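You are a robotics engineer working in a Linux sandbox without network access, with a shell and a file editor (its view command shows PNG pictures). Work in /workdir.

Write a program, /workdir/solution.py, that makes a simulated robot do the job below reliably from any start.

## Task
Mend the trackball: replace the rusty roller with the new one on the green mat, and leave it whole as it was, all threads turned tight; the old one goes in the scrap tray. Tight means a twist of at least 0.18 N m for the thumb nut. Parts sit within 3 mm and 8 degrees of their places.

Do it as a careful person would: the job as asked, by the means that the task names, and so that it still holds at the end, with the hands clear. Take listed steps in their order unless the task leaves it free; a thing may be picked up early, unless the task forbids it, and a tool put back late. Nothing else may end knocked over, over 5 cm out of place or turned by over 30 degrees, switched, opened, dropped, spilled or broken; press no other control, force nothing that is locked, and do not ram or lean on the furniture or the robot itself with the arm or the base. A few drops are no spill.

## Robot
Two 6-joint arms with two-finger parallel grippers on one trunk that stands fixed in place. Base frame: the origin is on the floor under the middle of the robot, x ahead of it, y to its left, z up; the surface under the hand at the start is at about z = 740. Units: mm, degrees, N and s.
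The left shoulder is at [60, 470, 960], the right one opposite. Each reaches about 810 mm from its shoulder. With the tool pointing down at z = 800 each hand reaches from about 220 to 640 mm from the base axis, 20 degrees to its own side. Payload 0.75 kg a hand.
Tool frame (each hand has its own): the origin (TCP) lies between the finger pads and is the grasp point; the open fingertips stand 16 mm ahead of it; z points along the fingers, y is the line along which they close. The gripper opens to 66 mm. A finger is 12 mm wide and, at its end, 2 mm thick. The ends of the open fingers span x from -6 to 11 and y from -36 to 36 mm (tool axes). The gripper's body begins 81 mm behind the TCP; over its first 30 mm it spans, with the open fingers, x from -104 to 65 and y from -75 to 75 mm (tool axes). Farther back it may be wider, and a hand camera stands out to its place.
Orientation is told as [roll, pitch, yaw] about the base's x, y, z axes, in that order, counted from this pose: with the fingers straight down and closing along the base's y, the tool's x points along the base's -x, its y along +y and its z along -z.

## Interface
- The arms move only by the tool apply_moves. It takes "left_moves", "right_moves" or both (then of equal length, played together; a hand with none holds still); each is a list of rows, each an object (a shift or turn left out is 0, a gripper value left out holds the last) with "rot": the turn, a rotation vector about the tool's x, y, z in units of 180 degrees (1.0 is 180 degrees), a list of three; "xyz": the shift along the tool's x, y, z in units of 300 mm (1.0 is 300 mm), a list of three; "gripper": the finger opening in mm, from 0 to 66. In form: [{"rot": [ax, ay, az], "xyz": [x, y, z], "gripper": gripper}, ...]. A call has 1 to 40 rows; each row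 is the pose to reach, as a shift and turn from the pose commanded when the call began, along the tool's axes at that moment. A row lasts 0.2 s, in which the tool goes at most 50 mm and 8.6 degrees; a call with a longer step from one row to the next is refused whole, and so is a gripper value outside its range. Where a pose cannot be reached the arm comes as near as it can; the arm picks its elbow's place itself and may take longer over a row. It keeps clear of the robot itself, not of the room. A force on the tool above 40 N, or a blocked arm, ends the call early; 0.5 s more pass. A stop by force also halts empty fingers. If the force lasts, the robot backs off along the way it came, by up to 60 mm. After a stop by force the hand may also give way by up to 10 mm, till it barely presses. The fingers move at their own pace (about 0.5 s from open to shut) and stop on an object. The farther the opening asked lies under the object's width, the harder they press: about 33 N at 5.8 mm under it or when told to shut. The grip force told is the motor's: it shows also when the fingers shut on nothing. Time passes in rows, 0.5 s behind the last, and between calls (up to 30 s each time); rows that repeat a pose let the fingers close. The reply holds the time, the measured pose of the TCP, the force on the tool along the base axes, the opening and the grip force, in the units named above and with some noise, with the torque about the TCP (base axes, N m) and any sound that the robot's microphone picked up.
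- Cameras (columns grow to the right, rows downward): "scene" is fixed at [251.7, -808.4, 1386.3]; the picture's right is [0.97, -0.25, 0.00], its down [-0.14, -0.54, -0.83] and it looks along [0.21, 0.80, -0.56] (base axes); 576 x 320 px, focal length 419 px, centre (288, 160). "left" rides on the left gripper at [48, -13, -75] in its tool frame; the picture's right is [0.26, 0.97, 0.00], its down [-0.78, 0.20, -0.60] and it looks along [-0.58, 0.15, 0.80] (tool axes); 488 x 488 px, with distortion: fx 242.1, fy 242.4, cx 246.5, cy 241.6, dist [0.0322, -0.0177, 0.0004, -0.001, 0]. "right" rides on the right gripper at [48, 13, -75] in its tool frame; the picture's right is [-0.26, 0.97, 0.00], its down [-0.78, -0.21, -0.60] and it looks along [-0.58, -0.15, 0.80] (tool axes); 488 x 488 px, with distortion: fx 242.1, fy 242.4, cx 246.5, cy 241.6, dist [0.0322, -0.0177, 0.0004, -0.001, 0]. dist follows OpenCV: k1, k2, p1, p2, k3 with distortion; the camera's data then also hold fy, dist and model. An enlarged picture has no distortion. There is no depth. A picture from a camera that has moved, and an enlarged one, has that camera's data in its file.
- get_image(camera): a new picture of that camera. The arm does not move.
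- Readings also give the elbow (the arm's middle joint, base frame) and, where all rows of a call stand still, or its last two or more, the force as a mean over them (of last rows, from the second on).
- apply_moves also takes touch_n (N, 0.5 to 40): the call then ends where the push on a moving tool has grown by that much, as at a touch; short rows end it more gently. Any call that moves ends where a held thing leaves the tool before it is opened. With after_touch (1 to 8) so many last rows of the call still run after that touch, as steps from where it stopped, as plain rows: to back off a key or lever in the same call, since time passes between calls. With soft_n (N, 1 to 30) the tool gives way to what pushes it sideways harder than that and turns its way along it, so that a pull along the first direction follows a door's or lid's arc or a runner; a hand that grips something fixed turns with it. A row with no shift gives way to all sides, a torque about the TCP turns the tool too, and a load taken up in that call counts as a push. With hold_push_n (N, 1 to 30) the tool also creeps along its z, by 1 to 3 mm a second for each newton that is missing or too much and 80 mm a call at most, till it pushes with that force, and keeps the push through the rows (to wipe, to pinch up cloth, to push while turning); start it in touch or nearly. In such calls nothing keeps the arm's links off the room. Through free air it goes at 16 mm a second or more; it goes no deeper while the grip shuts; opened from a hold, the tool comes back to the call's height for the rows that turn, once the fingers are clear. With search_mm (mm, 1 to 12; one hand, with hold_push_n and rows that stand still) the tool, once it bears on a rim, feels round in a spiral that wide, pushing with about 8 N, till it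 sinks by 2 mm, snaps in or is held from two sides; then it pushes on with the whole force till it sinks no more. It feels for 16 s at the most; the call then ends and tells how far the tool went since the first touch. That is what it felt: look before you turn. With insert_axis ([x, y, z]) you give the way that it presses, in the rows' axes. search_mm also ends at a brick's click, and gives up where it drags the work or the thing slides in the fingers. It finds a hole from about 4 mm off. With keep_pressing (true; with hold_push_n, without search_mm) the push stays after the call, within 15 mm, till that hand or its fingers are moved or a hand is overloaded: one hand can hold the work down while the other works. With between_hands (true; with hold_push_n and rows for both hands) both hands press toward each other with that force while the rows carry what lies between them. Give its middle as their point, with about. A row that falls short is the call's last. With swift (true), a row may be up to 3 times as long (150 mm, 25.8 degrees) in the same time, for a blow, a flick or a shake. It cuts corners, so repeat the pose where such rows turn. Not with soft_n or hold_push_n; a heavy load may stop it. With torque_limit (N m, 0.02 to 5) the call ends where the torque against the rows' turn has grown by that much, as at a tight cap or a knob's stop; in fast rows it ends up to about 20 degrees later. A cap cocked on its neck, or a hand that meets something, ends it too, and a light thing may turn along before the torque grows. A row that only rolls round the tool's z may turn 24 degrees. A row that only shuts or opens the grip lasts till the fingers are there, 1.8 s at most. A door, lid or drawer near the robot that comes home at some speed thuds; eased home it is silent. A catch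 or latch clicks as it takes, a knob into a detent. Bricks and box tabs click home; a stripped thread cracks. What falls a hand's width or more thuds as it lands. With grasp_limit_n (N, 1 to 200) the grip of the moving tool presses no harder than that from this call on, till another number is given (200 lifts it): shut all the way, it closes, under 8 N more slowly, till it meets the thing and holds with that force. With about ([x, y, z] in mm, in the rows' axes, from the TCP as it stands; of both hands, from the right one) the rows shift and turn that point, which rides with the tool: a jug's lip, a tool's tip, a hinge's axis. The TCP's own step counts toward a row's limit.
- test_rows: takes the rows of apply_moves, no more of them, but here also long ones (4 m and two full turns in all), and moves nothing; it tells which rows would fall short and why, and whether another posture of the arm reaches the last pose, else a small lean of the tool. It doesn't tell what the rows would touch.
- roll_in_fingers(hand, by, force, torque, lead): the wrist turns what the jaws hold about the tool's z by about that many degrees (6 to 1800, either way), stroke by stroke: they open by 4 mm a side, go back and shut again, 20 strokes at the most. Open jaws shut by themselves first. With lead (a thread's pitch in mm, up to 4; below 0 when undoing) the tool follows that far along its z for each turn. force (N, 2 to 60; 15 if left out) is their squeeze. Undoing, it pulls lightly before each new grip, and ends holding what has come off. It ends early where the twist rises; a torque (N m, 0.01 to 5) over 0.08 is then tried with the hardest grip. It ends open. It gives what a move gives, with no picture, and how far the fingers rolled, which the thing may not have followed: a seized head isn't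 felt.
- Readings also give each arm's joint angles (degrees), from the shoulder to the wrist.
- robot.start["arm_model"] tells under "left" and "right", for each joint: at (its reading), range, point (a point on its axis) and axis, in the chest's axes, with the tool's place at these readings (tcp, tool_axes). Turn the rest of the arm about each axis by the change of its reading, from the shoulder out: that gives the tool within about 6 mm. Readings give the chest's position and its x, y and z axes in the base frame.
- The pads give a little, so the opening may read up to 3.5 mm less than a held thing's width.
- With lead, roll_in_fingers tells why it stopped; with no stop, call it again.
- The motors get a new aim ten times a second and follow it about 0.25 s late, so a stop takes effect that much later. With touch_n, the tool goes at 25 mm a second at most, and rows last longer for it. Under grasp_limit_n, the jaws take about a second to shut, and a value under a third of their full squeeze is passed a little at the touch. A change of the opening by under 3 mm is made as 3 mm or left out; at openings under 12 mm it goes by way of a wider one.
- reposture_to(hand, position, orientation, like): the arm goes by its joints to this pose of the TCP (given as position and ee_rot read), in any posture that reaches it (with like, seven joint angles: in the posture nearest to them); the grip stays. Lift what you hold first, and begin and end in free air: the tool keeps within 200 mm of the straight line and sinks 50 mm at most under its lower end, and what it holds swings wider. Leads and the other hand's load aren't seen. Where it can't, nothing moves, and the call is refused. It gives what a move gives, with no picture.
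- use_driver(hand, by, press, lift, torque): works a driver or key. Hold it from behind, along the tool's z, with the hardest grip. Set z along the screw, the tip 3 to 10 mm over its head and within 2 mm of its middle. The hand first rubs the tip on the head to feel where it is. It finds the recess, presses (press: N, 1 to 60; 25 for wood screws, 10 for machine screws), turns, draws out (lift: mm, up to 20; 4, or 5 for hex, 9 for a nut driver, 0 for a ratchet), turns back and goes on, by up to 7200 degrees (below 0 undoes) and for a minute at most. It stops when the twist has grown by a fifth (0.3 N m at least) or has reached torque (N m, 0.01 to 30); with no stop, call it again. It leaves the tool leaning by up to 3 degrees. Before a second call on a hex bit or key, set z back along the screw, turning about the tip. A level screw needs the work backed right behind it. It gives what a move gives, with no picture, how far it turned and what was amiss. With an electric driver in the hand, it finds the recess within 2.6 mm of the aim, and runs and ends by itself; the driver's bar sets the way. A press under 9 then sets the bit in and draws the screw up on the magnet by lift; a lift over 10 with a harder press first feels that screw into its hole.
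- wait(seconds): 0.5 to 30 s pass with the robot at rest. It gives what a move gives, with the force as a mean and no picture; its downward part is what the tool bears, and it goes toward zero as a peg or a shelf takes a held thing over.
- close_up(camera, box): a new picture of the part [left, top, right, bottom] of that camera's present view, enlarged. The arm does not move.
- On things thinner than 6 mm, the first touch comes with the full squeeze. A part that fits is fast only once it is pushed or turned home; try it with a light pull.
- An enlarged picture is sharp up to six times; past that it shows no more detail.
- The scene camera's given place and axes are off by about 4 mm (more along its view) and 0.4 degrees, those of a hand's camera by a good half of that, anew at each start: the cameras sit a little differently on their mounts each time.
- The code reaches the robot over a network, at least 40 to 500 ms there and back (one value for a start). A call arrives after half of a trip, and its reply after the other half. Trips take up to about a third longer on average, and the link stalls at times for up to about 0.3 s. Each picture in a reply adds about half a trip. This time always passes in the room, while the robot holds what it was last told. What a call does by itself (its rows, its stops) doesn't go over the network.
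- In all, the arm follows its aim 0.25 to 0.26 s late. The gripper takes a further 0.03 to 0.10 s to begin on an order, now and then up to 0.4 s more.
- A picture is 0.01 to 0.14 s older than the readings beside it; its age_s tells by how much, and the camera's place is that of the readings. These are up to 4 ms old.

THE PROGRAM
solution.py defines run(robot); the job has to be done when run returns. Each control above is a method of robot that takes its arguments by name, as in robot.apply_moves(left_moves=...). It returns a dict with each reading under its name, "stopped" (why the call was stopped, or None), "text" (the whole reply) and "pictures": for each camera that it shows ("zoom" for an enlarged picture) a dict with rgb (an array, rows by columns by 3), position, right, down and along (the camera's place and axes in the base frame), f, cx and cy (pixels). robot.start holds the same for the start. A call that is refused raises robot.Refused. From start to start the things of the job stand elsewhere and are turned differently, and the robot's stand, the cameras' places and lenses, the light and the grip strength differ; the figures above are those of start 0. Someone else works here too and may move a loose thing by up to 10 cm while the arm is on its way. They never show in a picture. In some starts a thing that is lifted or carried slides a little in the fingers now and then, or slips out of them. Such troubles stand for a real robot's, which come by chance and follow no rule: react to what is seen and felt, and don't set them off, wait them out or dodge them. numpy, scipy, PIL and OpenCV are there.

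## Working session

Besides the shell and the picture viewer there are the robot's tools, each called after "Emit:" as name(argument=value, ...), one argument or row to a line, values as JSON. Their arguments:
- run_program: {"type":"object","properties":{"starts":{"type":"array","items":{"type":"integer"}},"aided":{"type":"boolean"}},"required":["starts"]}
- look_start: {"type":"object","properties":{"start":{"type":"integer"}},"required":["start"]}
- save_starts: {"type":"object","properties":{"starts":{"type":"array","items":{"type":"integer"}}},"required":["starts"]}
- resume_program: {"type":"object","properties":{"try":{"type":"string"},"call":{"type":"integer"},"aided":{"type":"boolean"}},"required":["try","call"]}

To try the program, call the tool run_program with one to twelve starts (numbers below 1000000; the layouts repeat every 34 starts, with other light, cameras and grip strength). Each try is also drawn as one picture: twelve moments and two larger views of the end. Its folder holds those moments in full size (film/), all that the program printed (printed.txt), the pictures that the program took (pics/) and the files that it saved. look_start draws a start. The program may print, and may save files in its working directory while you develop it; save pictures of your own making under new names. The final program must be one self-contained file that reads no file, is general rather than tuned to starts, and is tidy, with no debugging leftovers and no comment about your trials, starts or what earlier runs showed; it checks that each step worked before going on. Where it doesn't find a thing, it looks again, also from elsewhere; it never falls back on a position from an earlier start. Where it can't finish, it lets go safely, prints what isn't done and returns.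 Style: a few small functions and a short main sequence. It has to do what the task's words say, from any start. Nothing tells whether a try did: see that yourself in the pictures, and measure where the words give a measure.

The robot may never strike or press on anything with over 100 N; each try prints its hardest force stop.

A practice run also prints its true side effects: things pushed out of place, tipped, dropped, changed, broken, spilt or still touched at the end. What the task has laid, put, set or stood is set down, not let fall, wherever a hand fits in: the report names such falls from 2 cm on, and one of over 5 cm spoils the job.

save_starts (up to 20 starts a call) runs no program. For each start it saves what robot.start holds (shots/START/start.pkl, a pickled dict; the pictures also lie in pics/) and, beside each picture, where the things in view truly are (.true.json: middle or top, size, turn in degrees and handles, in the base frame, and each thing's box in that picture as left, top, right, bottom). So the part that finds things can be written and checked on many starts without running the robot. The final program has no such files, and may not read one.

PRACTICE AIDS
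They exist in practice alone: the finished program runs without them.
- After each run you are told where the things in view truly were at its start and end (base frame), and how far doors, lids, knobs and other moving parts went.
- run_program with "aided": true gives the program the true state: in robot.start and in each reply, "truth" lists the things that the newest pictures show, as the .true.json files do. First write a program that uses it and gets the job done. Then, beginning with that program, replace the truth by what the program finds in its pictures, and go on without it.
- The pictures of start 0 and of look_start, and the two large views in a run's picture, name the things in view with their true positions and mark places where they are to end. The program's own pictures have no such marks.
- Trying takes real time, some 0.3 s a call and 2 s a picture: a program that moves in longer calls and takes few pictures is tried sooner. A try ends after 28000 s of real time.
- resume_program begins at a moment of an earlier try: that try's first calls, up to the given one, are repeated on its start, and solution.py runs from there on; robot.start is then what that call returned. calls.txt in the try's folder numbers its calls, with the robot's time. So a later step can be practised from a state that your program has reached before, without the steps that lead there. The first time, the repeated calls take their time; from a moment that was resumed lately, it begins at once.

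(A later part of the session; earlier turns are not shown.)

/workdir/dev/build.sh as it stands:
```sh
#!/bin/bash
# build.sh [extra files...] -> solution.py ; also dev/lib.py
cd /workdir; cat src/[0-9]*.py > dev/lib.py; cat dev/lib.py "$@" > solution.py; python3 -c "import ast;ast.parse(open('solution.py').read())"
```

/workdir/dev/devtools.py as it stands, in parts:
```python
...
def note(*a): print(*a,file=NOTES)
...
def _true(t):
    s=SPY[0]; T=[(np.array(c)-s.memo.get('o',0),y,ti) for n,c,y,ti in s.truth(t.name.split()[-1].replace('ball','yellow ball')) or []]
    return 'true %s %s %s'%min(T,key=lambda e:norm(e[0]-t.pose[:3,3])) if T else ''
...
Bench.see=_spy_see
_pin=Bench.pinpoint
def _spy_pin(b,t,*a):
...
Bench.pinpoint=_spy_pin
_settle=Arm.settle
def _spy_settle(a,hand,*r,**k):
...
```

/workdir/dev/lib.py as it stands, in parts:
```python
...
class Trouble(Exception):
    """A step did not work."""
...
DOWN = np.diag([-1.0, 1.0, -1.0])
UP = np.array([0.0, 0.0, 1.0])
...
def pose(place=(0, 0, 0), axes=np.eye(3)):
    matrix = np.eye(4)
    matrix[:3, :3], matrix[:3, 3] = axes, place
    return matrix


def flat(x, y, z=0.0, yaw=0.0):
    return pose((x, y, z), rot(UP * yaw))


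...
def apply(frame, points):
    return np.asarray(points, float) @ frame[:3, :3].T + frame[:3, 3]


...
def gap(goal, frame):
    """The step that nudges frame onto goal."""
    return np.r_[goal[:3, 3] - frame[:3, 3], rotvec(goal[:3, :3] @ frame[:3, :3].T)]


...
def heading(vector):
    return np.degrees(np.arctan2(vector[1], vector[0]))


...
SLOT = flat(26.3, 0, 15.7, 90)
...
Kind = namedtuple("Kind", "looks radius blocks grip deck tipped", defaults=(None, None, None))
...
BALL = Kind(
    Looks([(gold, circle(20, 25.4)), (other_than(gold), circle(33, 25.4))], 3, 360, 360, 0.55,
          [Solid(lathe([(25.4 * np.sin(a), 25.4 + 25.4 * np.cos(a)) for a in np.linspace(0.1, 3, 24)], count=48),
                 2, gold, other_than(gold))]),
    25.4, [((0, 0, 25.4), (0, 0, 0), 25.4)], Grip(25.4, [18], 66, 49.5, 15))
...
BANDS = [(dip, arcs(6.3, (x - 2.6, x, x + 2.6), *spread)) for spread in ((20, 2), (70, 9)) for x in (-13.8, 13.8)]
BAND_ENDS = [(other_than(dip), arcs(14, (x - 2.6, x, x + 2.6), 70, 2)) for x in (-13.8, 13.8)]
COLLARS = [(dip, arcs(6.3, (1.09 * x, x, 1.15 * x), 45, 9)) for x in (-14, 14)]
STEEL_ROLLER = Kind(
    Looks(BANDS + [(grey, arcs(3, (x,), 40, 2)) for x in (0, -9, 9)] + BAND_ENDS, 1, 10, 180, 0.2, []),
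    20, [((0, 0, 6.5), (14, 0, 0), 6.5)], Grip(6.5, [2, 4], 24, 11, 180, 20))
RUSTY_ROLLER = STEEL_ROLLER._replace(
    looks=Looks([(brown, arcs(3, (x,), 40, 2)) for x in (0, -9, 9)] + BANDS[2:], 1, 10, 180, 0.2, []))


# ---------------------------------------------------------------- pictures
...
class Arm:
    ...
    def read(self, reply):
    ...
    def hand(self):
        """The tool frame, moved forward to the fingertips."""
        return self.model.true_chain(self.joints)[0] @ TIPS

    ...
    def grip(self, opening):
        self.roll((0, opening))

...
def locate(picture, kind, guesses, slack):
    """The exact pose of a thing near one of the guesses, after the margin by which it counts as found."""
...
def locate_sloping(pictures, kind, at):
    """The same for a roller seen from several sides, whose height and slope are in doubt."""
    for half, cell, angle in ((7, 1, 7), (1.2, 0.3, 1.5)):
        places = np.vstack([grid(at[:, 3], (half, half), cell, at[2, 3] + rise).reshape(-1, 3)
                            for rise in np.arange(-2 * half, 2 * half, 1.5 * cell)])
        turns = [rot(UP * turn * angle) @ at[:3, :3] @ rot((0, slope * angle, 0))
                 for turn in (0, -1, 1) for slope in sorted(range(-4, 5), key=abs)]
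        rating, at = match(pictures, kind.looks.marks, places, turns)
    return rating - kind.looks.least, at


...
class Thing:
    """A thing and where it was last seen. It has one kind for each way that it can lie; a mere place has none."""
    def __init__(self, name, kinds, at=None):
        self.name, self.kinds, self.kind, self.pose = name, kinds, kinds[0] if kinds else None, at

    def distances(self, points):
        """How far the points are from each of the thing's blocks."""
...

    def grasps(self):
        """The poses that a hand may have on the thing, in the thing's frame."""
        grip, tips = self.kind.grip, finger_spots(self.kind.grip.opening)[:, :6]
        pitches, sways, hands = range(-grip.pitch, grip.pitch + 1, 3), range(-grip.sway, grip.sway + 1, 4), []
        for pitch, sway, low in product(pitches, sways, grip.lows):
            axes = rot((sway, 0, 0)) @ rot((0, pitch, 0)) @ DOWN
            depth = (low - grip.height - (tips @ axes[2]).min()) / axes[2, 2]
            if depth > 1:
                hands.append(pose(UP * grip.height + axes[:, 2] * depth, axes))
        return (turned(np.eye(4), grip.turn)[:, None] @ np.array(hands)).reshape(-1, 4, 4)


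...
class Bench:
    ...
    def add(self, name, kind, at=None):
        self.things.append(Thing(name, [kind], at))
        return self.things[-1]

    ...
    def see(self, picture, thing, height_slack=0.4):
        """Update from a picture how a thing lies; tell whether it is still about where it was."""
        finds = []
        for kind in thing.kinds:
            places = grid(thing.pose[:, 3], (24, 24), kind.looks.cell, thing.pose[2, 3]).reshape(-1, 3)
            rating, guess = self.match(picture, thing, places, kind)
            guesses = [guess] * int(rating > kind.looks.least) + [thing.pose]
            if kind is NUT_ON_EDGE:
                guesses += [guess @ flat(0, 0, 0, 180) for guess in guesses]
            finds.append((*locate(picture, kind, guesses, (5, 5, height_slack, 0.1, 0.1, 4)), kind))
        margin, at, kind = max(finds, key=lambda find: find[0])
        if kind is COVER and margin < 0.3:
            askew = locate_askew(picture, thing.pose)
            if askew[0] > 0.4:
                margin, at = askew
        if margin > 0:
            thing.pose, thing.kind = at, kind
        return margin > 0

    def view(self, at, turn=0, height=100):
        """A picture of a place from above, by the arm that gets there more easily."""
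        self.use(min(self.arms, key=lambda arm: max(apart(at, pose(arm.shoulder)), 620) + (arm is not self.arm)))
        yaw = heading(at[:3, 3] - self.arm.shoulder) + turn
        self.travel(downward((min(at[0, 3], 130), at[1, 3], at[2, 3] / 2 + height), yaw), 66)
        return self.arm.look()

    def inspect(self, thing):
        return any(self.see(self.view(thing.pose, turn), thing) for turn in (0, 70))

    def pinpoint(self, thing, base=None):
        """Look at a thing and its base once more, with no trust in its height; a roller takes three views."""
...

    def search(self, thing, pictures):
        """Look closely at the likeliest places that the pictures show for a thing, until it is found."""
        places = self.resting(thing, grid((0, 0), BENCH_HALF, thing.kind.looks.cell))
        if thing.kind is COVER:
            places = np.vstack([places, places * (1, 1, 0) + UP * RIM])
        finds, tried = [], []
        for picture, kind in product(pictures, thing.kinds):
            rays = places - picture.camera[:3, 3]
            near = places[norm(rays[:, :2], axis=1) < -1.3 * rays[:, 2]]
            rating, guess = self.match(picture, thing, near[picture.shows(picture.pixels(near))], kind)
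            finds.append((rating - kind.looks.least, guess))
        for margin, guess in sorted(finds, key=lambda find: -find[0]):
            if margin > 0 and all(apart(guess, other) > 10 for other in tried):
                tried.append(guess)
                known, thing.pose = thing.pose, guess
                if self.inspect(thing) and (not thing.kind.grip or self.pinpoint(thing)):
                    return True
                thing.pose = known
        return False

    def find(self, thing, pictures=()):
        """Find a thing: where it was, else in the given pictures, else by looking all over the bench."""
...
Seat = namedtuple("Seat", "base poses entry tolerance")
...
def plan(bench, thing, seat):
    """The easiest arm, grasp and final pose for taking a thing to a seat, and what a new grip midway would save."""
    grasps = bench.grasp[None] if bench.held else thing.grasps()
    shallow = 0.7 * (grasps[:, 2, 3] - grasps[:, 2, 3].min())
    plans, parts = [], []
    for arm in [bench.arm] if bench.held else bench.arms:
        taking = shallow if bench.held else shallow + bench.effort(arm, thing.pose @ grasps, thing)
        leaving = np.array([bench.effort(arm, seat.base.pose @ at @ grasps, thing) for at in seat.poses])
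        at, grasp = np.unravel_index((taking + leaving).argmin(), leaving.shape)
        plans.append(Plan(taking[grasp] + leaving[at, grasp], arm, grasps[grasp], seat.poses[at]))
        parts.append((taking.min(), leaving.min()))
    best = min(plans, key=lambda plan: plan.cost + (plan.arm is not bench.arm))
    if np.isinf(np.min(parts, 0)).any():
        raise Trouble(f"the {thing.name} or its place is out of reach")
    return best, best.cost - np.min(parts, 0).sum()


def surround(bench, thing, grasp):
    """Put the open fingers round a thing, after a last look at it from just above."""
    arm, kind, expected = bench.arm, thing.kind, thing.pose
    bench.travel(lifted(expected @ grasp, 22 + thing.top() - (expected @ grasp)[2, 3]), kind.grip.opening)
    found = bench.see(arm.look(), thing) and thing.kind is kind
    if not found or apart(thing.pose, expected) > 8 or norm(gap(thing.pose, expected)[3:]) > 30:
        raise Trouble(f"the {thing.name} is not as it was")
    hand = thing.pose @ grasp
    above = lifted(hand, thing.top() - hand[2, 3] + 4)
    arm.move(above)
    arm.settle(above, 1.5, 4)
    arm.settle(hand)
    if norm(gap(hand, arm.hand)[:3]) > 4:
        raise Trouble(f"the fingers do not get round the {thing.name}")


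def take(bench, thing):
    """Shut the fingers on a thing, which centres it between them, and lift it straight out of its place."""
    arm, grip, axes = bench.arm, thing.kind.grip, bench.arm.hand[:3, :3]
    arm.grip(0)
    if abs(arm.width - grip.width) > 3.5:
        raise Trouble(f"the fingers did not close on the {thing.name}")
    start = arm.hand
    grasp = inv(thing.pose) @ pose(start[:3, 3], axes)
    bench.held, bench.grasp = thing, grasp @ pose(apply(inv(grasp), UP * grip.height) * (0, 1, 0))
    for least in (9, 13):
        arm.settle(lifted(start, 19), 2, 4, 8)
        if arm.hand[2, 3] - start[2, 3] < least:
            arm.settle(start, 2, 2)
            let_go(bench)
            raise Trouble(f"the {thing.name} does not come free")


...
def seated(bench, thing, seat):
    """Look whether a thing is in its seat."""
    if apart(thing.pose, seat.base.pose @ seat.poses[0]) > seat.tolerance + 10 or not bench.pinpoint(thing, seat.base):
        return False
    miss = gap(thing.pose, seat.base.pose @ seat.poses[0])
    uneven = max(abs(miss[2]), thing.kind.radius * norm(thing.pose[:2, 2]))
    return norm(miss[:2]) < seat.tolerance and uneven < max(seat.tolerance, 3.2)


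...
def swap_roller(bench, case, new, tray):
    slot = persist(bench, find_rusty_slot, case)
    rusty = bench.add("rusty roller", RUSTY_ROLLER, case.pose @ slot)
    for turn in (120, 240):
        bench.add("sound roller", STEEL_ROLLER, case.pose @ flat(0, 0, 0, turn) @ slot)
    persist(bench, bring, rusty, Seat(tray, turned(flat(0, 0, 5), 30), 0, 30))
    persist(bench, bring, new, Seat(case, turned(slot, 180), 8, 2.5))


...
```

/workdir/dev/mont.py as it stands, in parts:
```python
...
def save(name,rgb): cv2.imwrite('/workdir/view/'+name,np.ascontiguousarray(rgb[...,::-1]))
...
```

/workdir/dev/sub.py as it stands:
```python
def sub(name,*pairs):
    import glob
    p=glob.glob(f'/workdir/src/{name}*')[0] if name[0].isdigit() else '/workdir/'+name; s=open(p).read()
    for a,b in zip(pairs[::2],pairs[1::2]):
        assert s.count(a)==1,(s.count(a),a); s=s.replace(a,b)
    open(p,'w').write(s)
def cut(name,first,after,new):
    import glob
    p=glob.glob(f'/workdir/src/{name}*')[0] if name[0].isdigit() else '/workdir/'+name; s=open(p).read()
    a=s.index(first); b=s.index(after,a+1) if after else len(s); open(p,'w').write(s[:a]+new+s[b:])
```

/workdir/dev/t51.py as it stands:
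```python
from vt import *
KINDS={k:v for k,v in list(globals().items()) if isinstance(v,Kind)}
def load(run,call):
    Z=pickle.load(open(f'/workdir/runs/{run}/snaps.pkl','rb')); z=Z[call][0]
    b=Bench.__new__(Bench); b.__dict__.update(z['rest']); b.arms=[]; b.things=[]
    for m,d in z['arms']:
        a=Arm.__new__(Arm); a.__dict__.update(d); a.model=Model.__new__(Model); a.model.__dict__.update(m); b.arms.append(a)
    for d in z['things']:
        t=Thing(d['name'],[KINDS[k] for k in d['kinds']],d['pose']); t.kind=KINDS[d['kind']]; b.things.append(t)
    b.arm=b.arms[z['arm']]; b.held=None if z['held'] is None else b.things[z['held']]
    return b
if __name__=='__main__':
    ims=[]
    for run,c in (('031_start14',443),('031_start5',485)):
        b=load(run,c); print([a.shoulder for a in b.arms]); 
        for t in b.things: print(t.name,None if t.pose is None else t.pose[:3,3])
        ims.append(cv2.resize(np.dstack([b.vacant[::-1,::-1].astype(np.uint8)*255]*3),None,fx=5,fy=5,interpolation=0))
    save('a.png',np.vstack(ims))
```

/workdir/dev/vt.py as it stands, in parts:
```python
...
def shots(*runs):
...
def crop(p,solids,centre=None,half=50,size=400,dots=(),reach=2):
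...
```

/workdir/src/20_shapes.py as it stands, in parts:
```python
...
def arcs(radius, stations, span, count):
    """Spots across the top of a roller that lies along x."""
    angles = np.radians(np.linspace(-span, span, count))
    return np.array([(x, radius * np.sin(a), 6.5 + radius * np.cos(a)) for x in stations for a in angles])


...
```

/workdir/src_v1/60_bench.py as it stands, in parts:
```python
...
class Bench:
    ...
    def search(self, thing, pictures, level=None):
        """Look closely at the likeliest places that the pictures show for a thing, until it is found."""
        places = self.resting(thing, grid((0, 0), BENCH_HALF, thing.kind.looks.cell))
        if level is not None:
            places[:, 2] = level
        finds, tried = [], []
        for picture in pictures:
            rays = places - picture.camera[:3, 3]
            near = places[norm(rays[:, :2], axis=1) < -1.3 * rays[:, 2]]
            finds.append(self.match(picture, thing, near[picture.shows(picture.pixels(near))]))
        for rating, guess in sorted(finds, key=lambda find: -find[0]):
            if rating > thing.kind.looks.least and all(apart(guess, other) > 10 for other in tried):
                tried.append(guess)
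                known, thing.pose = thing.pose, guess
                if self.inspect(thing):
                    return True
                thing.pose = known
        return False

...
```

```bash
cd /workdir; PYTHONPATH=dev python3 - <<'E'
from sub import *
cut('60','    def inspect','    def search','''    def inspect(self, thing, base=None):
        """Look at a thing and its base, if any. A roller may lie at a slope, which takes three views to tell."""
        roller, pictures, guesses = thing.kind.grip is STEEL_ROLLER.grip, [], [thing.pose]
        for turn in (0, 100, -100):
            pictures.append(self.view(guesses[0], turn, 88))
            if base and base.kind:
                self.see(pictures[-1], base)
            if self.see(pictures[-1], thing) and not roller:
                return True
            if all(norm(gap(thing.pose, guess)) > 6 for guess in guesses):
                guesses.append(thing.pose)
            thing.pose = guesses[0]
        return roller and thing.triangulate(pictures, guesses)

''')
sub('60','if self.inspect(thing) and (not thing.kind.grip or self.pinpoint(thing)):','if self.inspect(thing):',
'''            finds.append((*locate(picture, kind, guesses, (5, 5, height_slack, 0.1, 0.1, 4)), kind))
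''','''            slack = (5, 5, 5 if kind is BALL else height_slack, 0.1, 0.1, 4)
            finds.append((*locate(picture, kind, guesses, slack), kind))
''')
sub('50','    return rating - kind.looks.least, at\n','    return rating - 2 * kind.looks.least, at\n',
'''    def grasps(self):''','''    def triangulate(self, pictures, guesses):
        """The same for a roller in several pictures. One that lies about as expected is taken to lie level."""
        margin, at = max((locate_sloping(pictures, self.kind, guess) for guess in guesses), key=lambda find: find[0])
        if margin > 0:
            level = flat(*apply(at, UP * self.kind.grip.height)[:2], self.pose[2, 3], heading(at[:, 0]))
            self.pose = level if abs(at[2, 3] - level[2, 3]) < 3 and abs(at[2, 0]) < 0.16 else at
        return margin > 0

    def grasps(self):''',
'''kinds[0] if kinds else None, at
''','''kinds[0] if kinds else None, at
        self.missed = []
''')
sub('70','bench.pinpoint(thing, seat.base)','bench.inspect(thing, seat.base)',
'''    shallow = 0.7 * (grasps[:, 2, 3] - grasps[:, 2, 3].min())
''','''    doubt = 0.7 * (grasps[:, 2, 3] - grasps[:, 2, 3].min())
    for axes in thing.missed:
        doubt += 10 * (norm((thing.pose @ grasps)[:, :3, :3] - axes, axis=(1, 2)) < 0.3)
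''','taking = shallow if bench.held else shallow +','taking = doubt if bench.held else doubt +',
'''        raise Trouble(f"the fingers do not get round''','''        thing.missed.append(hand[:3, :3])
        raise Trouble(f"the fingers do not get round''',
'''        raise Trouble(f"the fingers did not close''','''        thing.missed.append(axes)
        raise Trouble(f"the fingers did not close''')
sub('25','COLLARS = [(dip, arcs(6.3, (1.09 * x, x, 1.15 * x), 45, 9)) for x in (-14, 14)]\n','',
'''+ BANDS[2:], 1, 10, 180, 0.2, []))
''','''+ BANDS[2:], 1, 10, 180, 0.2, []))
BEARINGS = Kind(None, 25, [((x, 0, 4.5), (4.5, 9.75, 4.5), 0) for x in (-18, 18)])
''')
sub('90','''    for turn in (120, 240):''','''    bench.add("bearings", BEARINGS, rusty.pose)
    for turn in (120, 240):''')
cut('dev/devtools.py','_pin=Bench','_settle=','''_pin=Thing.triangulate
def _spy_pin(t,pictures,guesses):
    r=[locate_sloping(pictures,t.kind,g) for g in guesses]; ok=_pin(t,pictures,guesses)
    note('  tri',SPY[0].n,t.name,*['%.2f z%.1f s%.0f;'%(m,a[2,3],57*a[2,0]) for m,a in r],'->',eul(t.pose),_true(t))
    return ok
Thing.triangulate=_spy_pin
''')
E
dev/build.sh dev/devtools.py; cd dev; cat > t62.py <<'E'
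from vt import *
import re
from t51 import load
def eul(T): return np.r_[T[:3,3],Rotation.from_matrix(T[:3,:3]@DOWN).as_euler('zyx',degrees=True)[::-1]].round()
for d in sorted(glob.glob('/workdir/runs/031_*')):
    run=d.split('/')[-1]; t=open(d+'/notes.txt').read(); out=[]
    n=int(re.findall(r'bring (\d+) rusty',t)[0]); b=load(run,n+1); rusty=b.things[9]
    for i in (0,1):
        p,s=plan(b,rusty,Seat(rusty,[np.eye(4)],0,0)); out.append(f'{p.arm.side} {p.cost:.1f} {eul(p.grasp)}'); b.add('b',BEARINGS,rusty.pose)
    print(run,*out)
S=shots('032_start26'); c=flat(31.5,-.3,0,1)@flat(0,0,0,120)@SLOT
print(re.findall(r'see (\d+) case  \[(.*?)\]',open('/workdir/runs/032_start26/notes.txt').read()))
n=[int(n) for n in re.findall(r'see (\d+) case',open('/workdir/runs/032_start26/notes.txt').read()) if int(n)>780][0]
save('a.png',crop(S[n],[],c[:3,3],45,700,apply(c,[(x,y,9) for x in (-22.5,-13.5,13.5,22.5) for y in (-9.75,9.75)])))
E
python3 t62.py
```

```text
031_start11 right 5.6 [ -0.  -0.   4.  -4.   6. 180.] right 11.7 [ -1.   0.   3.  -0.   9. 180.]
031_start12 left 5.7 [  0.  -0.   2.  -0.  -6. 180.] left 8.8 [  0.  -0.   4.  -0.  -3. 180.]
031_start14 left 3.2 [ -0.  -0.   3.  -4.   0. 180.] left 6.6 [  0.  -0.   4.  -0.  -6. 180.]
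031_start15 left 6.7 [ -0.   0.   3.  -0.   6. 180.] left 10.7 [  0.  -0.   4.  -0.  -3. 180.]
031_start16 left 3.0 [ -0.  -0.   3.  -4.   0. 180.] left 6.4 [  0.  -0.   4.  -0.  -6. 180.]
031_start17 left 2.9 [ -0.  -0.   3.  -4.   0. 180.] left 6.3 [  0.  -0.   4.  -0.  -6. 180.]
031_start26 left 4.3 [  0.  -0.   2.  -0.  -6. 180.] left 7.6 [  0.  -0.   4.  -0.  -6. 180.]
031_start29 left 2.8 [ -0.  -0.   3.  -4.   0. 180.] left 6.2 [  0.  -0.   4.  -0.  -6. 180.]
031_start30 left 2.9 [ -0.  -0.   3.  -4.   0. 180.] left 6.4 [  0.  -0.   4.  -0.  -6. 180.]
031_start5 left 2.8 [ -0.  -0.   3.  -4.   0. 180.] left 6.3 [  0.  -0.   4.  -0.  -6. 180.]
031_start7 left 5.2 [  0.  -0.   2.  -0.  -6. 180.] left 8.3 [  0.  -0.   4.  -0.  -3. 180.]
031_start8 left 2.7 [ -0.  -0.   3.  -4.   0. 180.] left 6.1 [  0.  -0.   4.  -0.  -6. 180.]
[('562', '31.3 -0.7  0.2  1.8'), ('790', '29.8  1.3  0.   0.9'), ('843', '29.5  1.5  0.3  0.9'), ('883', '29.4  1.3  0.1  0.9'), ('885', '29.5  1.4  0.1  0.9'), ('910', '29.6  1.2  0.2  0.9'), ('914', '29.5  1.3  0.3  1. '), ('918', '29.6  1.5  0.2  0.9'), ('921', '29.6  1.4  0.3  0.9'), ('951', '29.6  1.6  0.2  0.9'), ('953', '29.7  1.5  0.   0.9'), ('967', '29.7  1.3  0.1  0.9'), ('969', '29.5  1.4  0.2  0.9')]
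```

View /workdir/view/a.png

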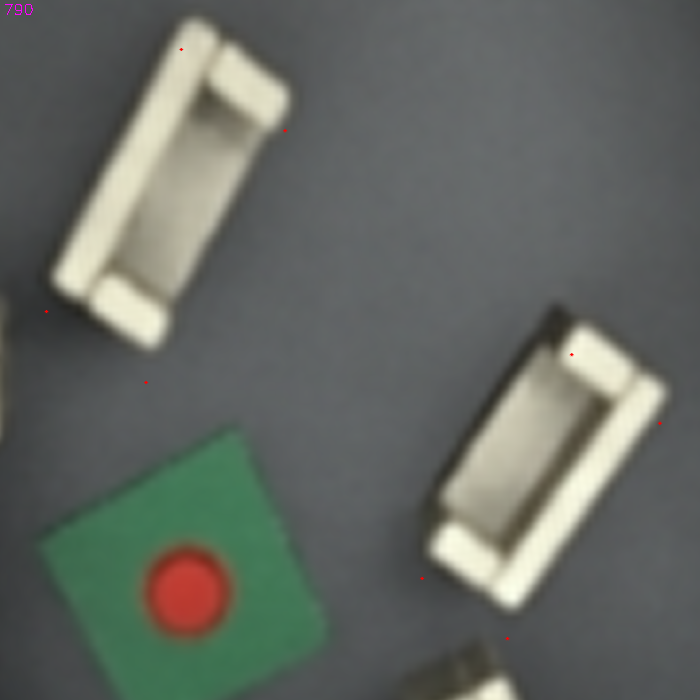

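```bash
cd /workdir; sed -i 's/(4.5, 9.75, 4.5), 0) for x in (-18, 18)/(4, 9.75, 4.5), 0) for x in (-18.4, 18.4)/' src/25_kinds.py; dev/build.sh dev/devtools.py; cat > dev/lint.py <<'E'
import ast,builtins,sys,re
src=open(sys.argv[1]).read(); t=ast.parse(src)
stores={n.id for n in ast.walk(t) if isinstance(n,ast.Name) and isinstance(n.ctx,ast.Store)}|{n.name for n in ast.walk(t) if isinstance(n,(ast.FunctionDef,ast.ClassDef,ast.ExceptHandler))}|{(n.asname or n.name) for n in ast.walk(t) if isinstance(n,ast.alias)}
args={n.arg for n in ast.walk(t) if isinstance(n,ast.arg)}
loads={n.id for n in ast.walk(t) if isinstance(n,ast.Name) and isinstance(n.ctx,ast.Load)}; attrs={n.attr for n in ast.walk(t) if isinstance(n,ast.Attribute)}
print('undefined',loads-stores-args-set(dir(builtins))); print('unused',(stores|args)-loads-attrs)
own={n.attr for n in ast.walk(t) if isinstance(n,ast.Attribute) and isinstance(n.value,ast.Name) and n.value.id in('self','bench','arm','thing','picture','nut','model')}
print('attrs?',own-stores-{n.attr for n in ast.walk(t) if isinstance(n,ast.Attribute) and isinstance(n.ctx,ast.Store)})
print('lines',src.count('\n'),'long',[i+1 for i,l in enumerate(src.split('\n')) if len(l)>120])
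E
python3 dev/lint.py dev/lib.py
```

```text
undefined set()
unused {'__init__', 'run', 'ELBOW', '_'}
attrs? set()
lines 1385 long [149, 638, 1342]
```

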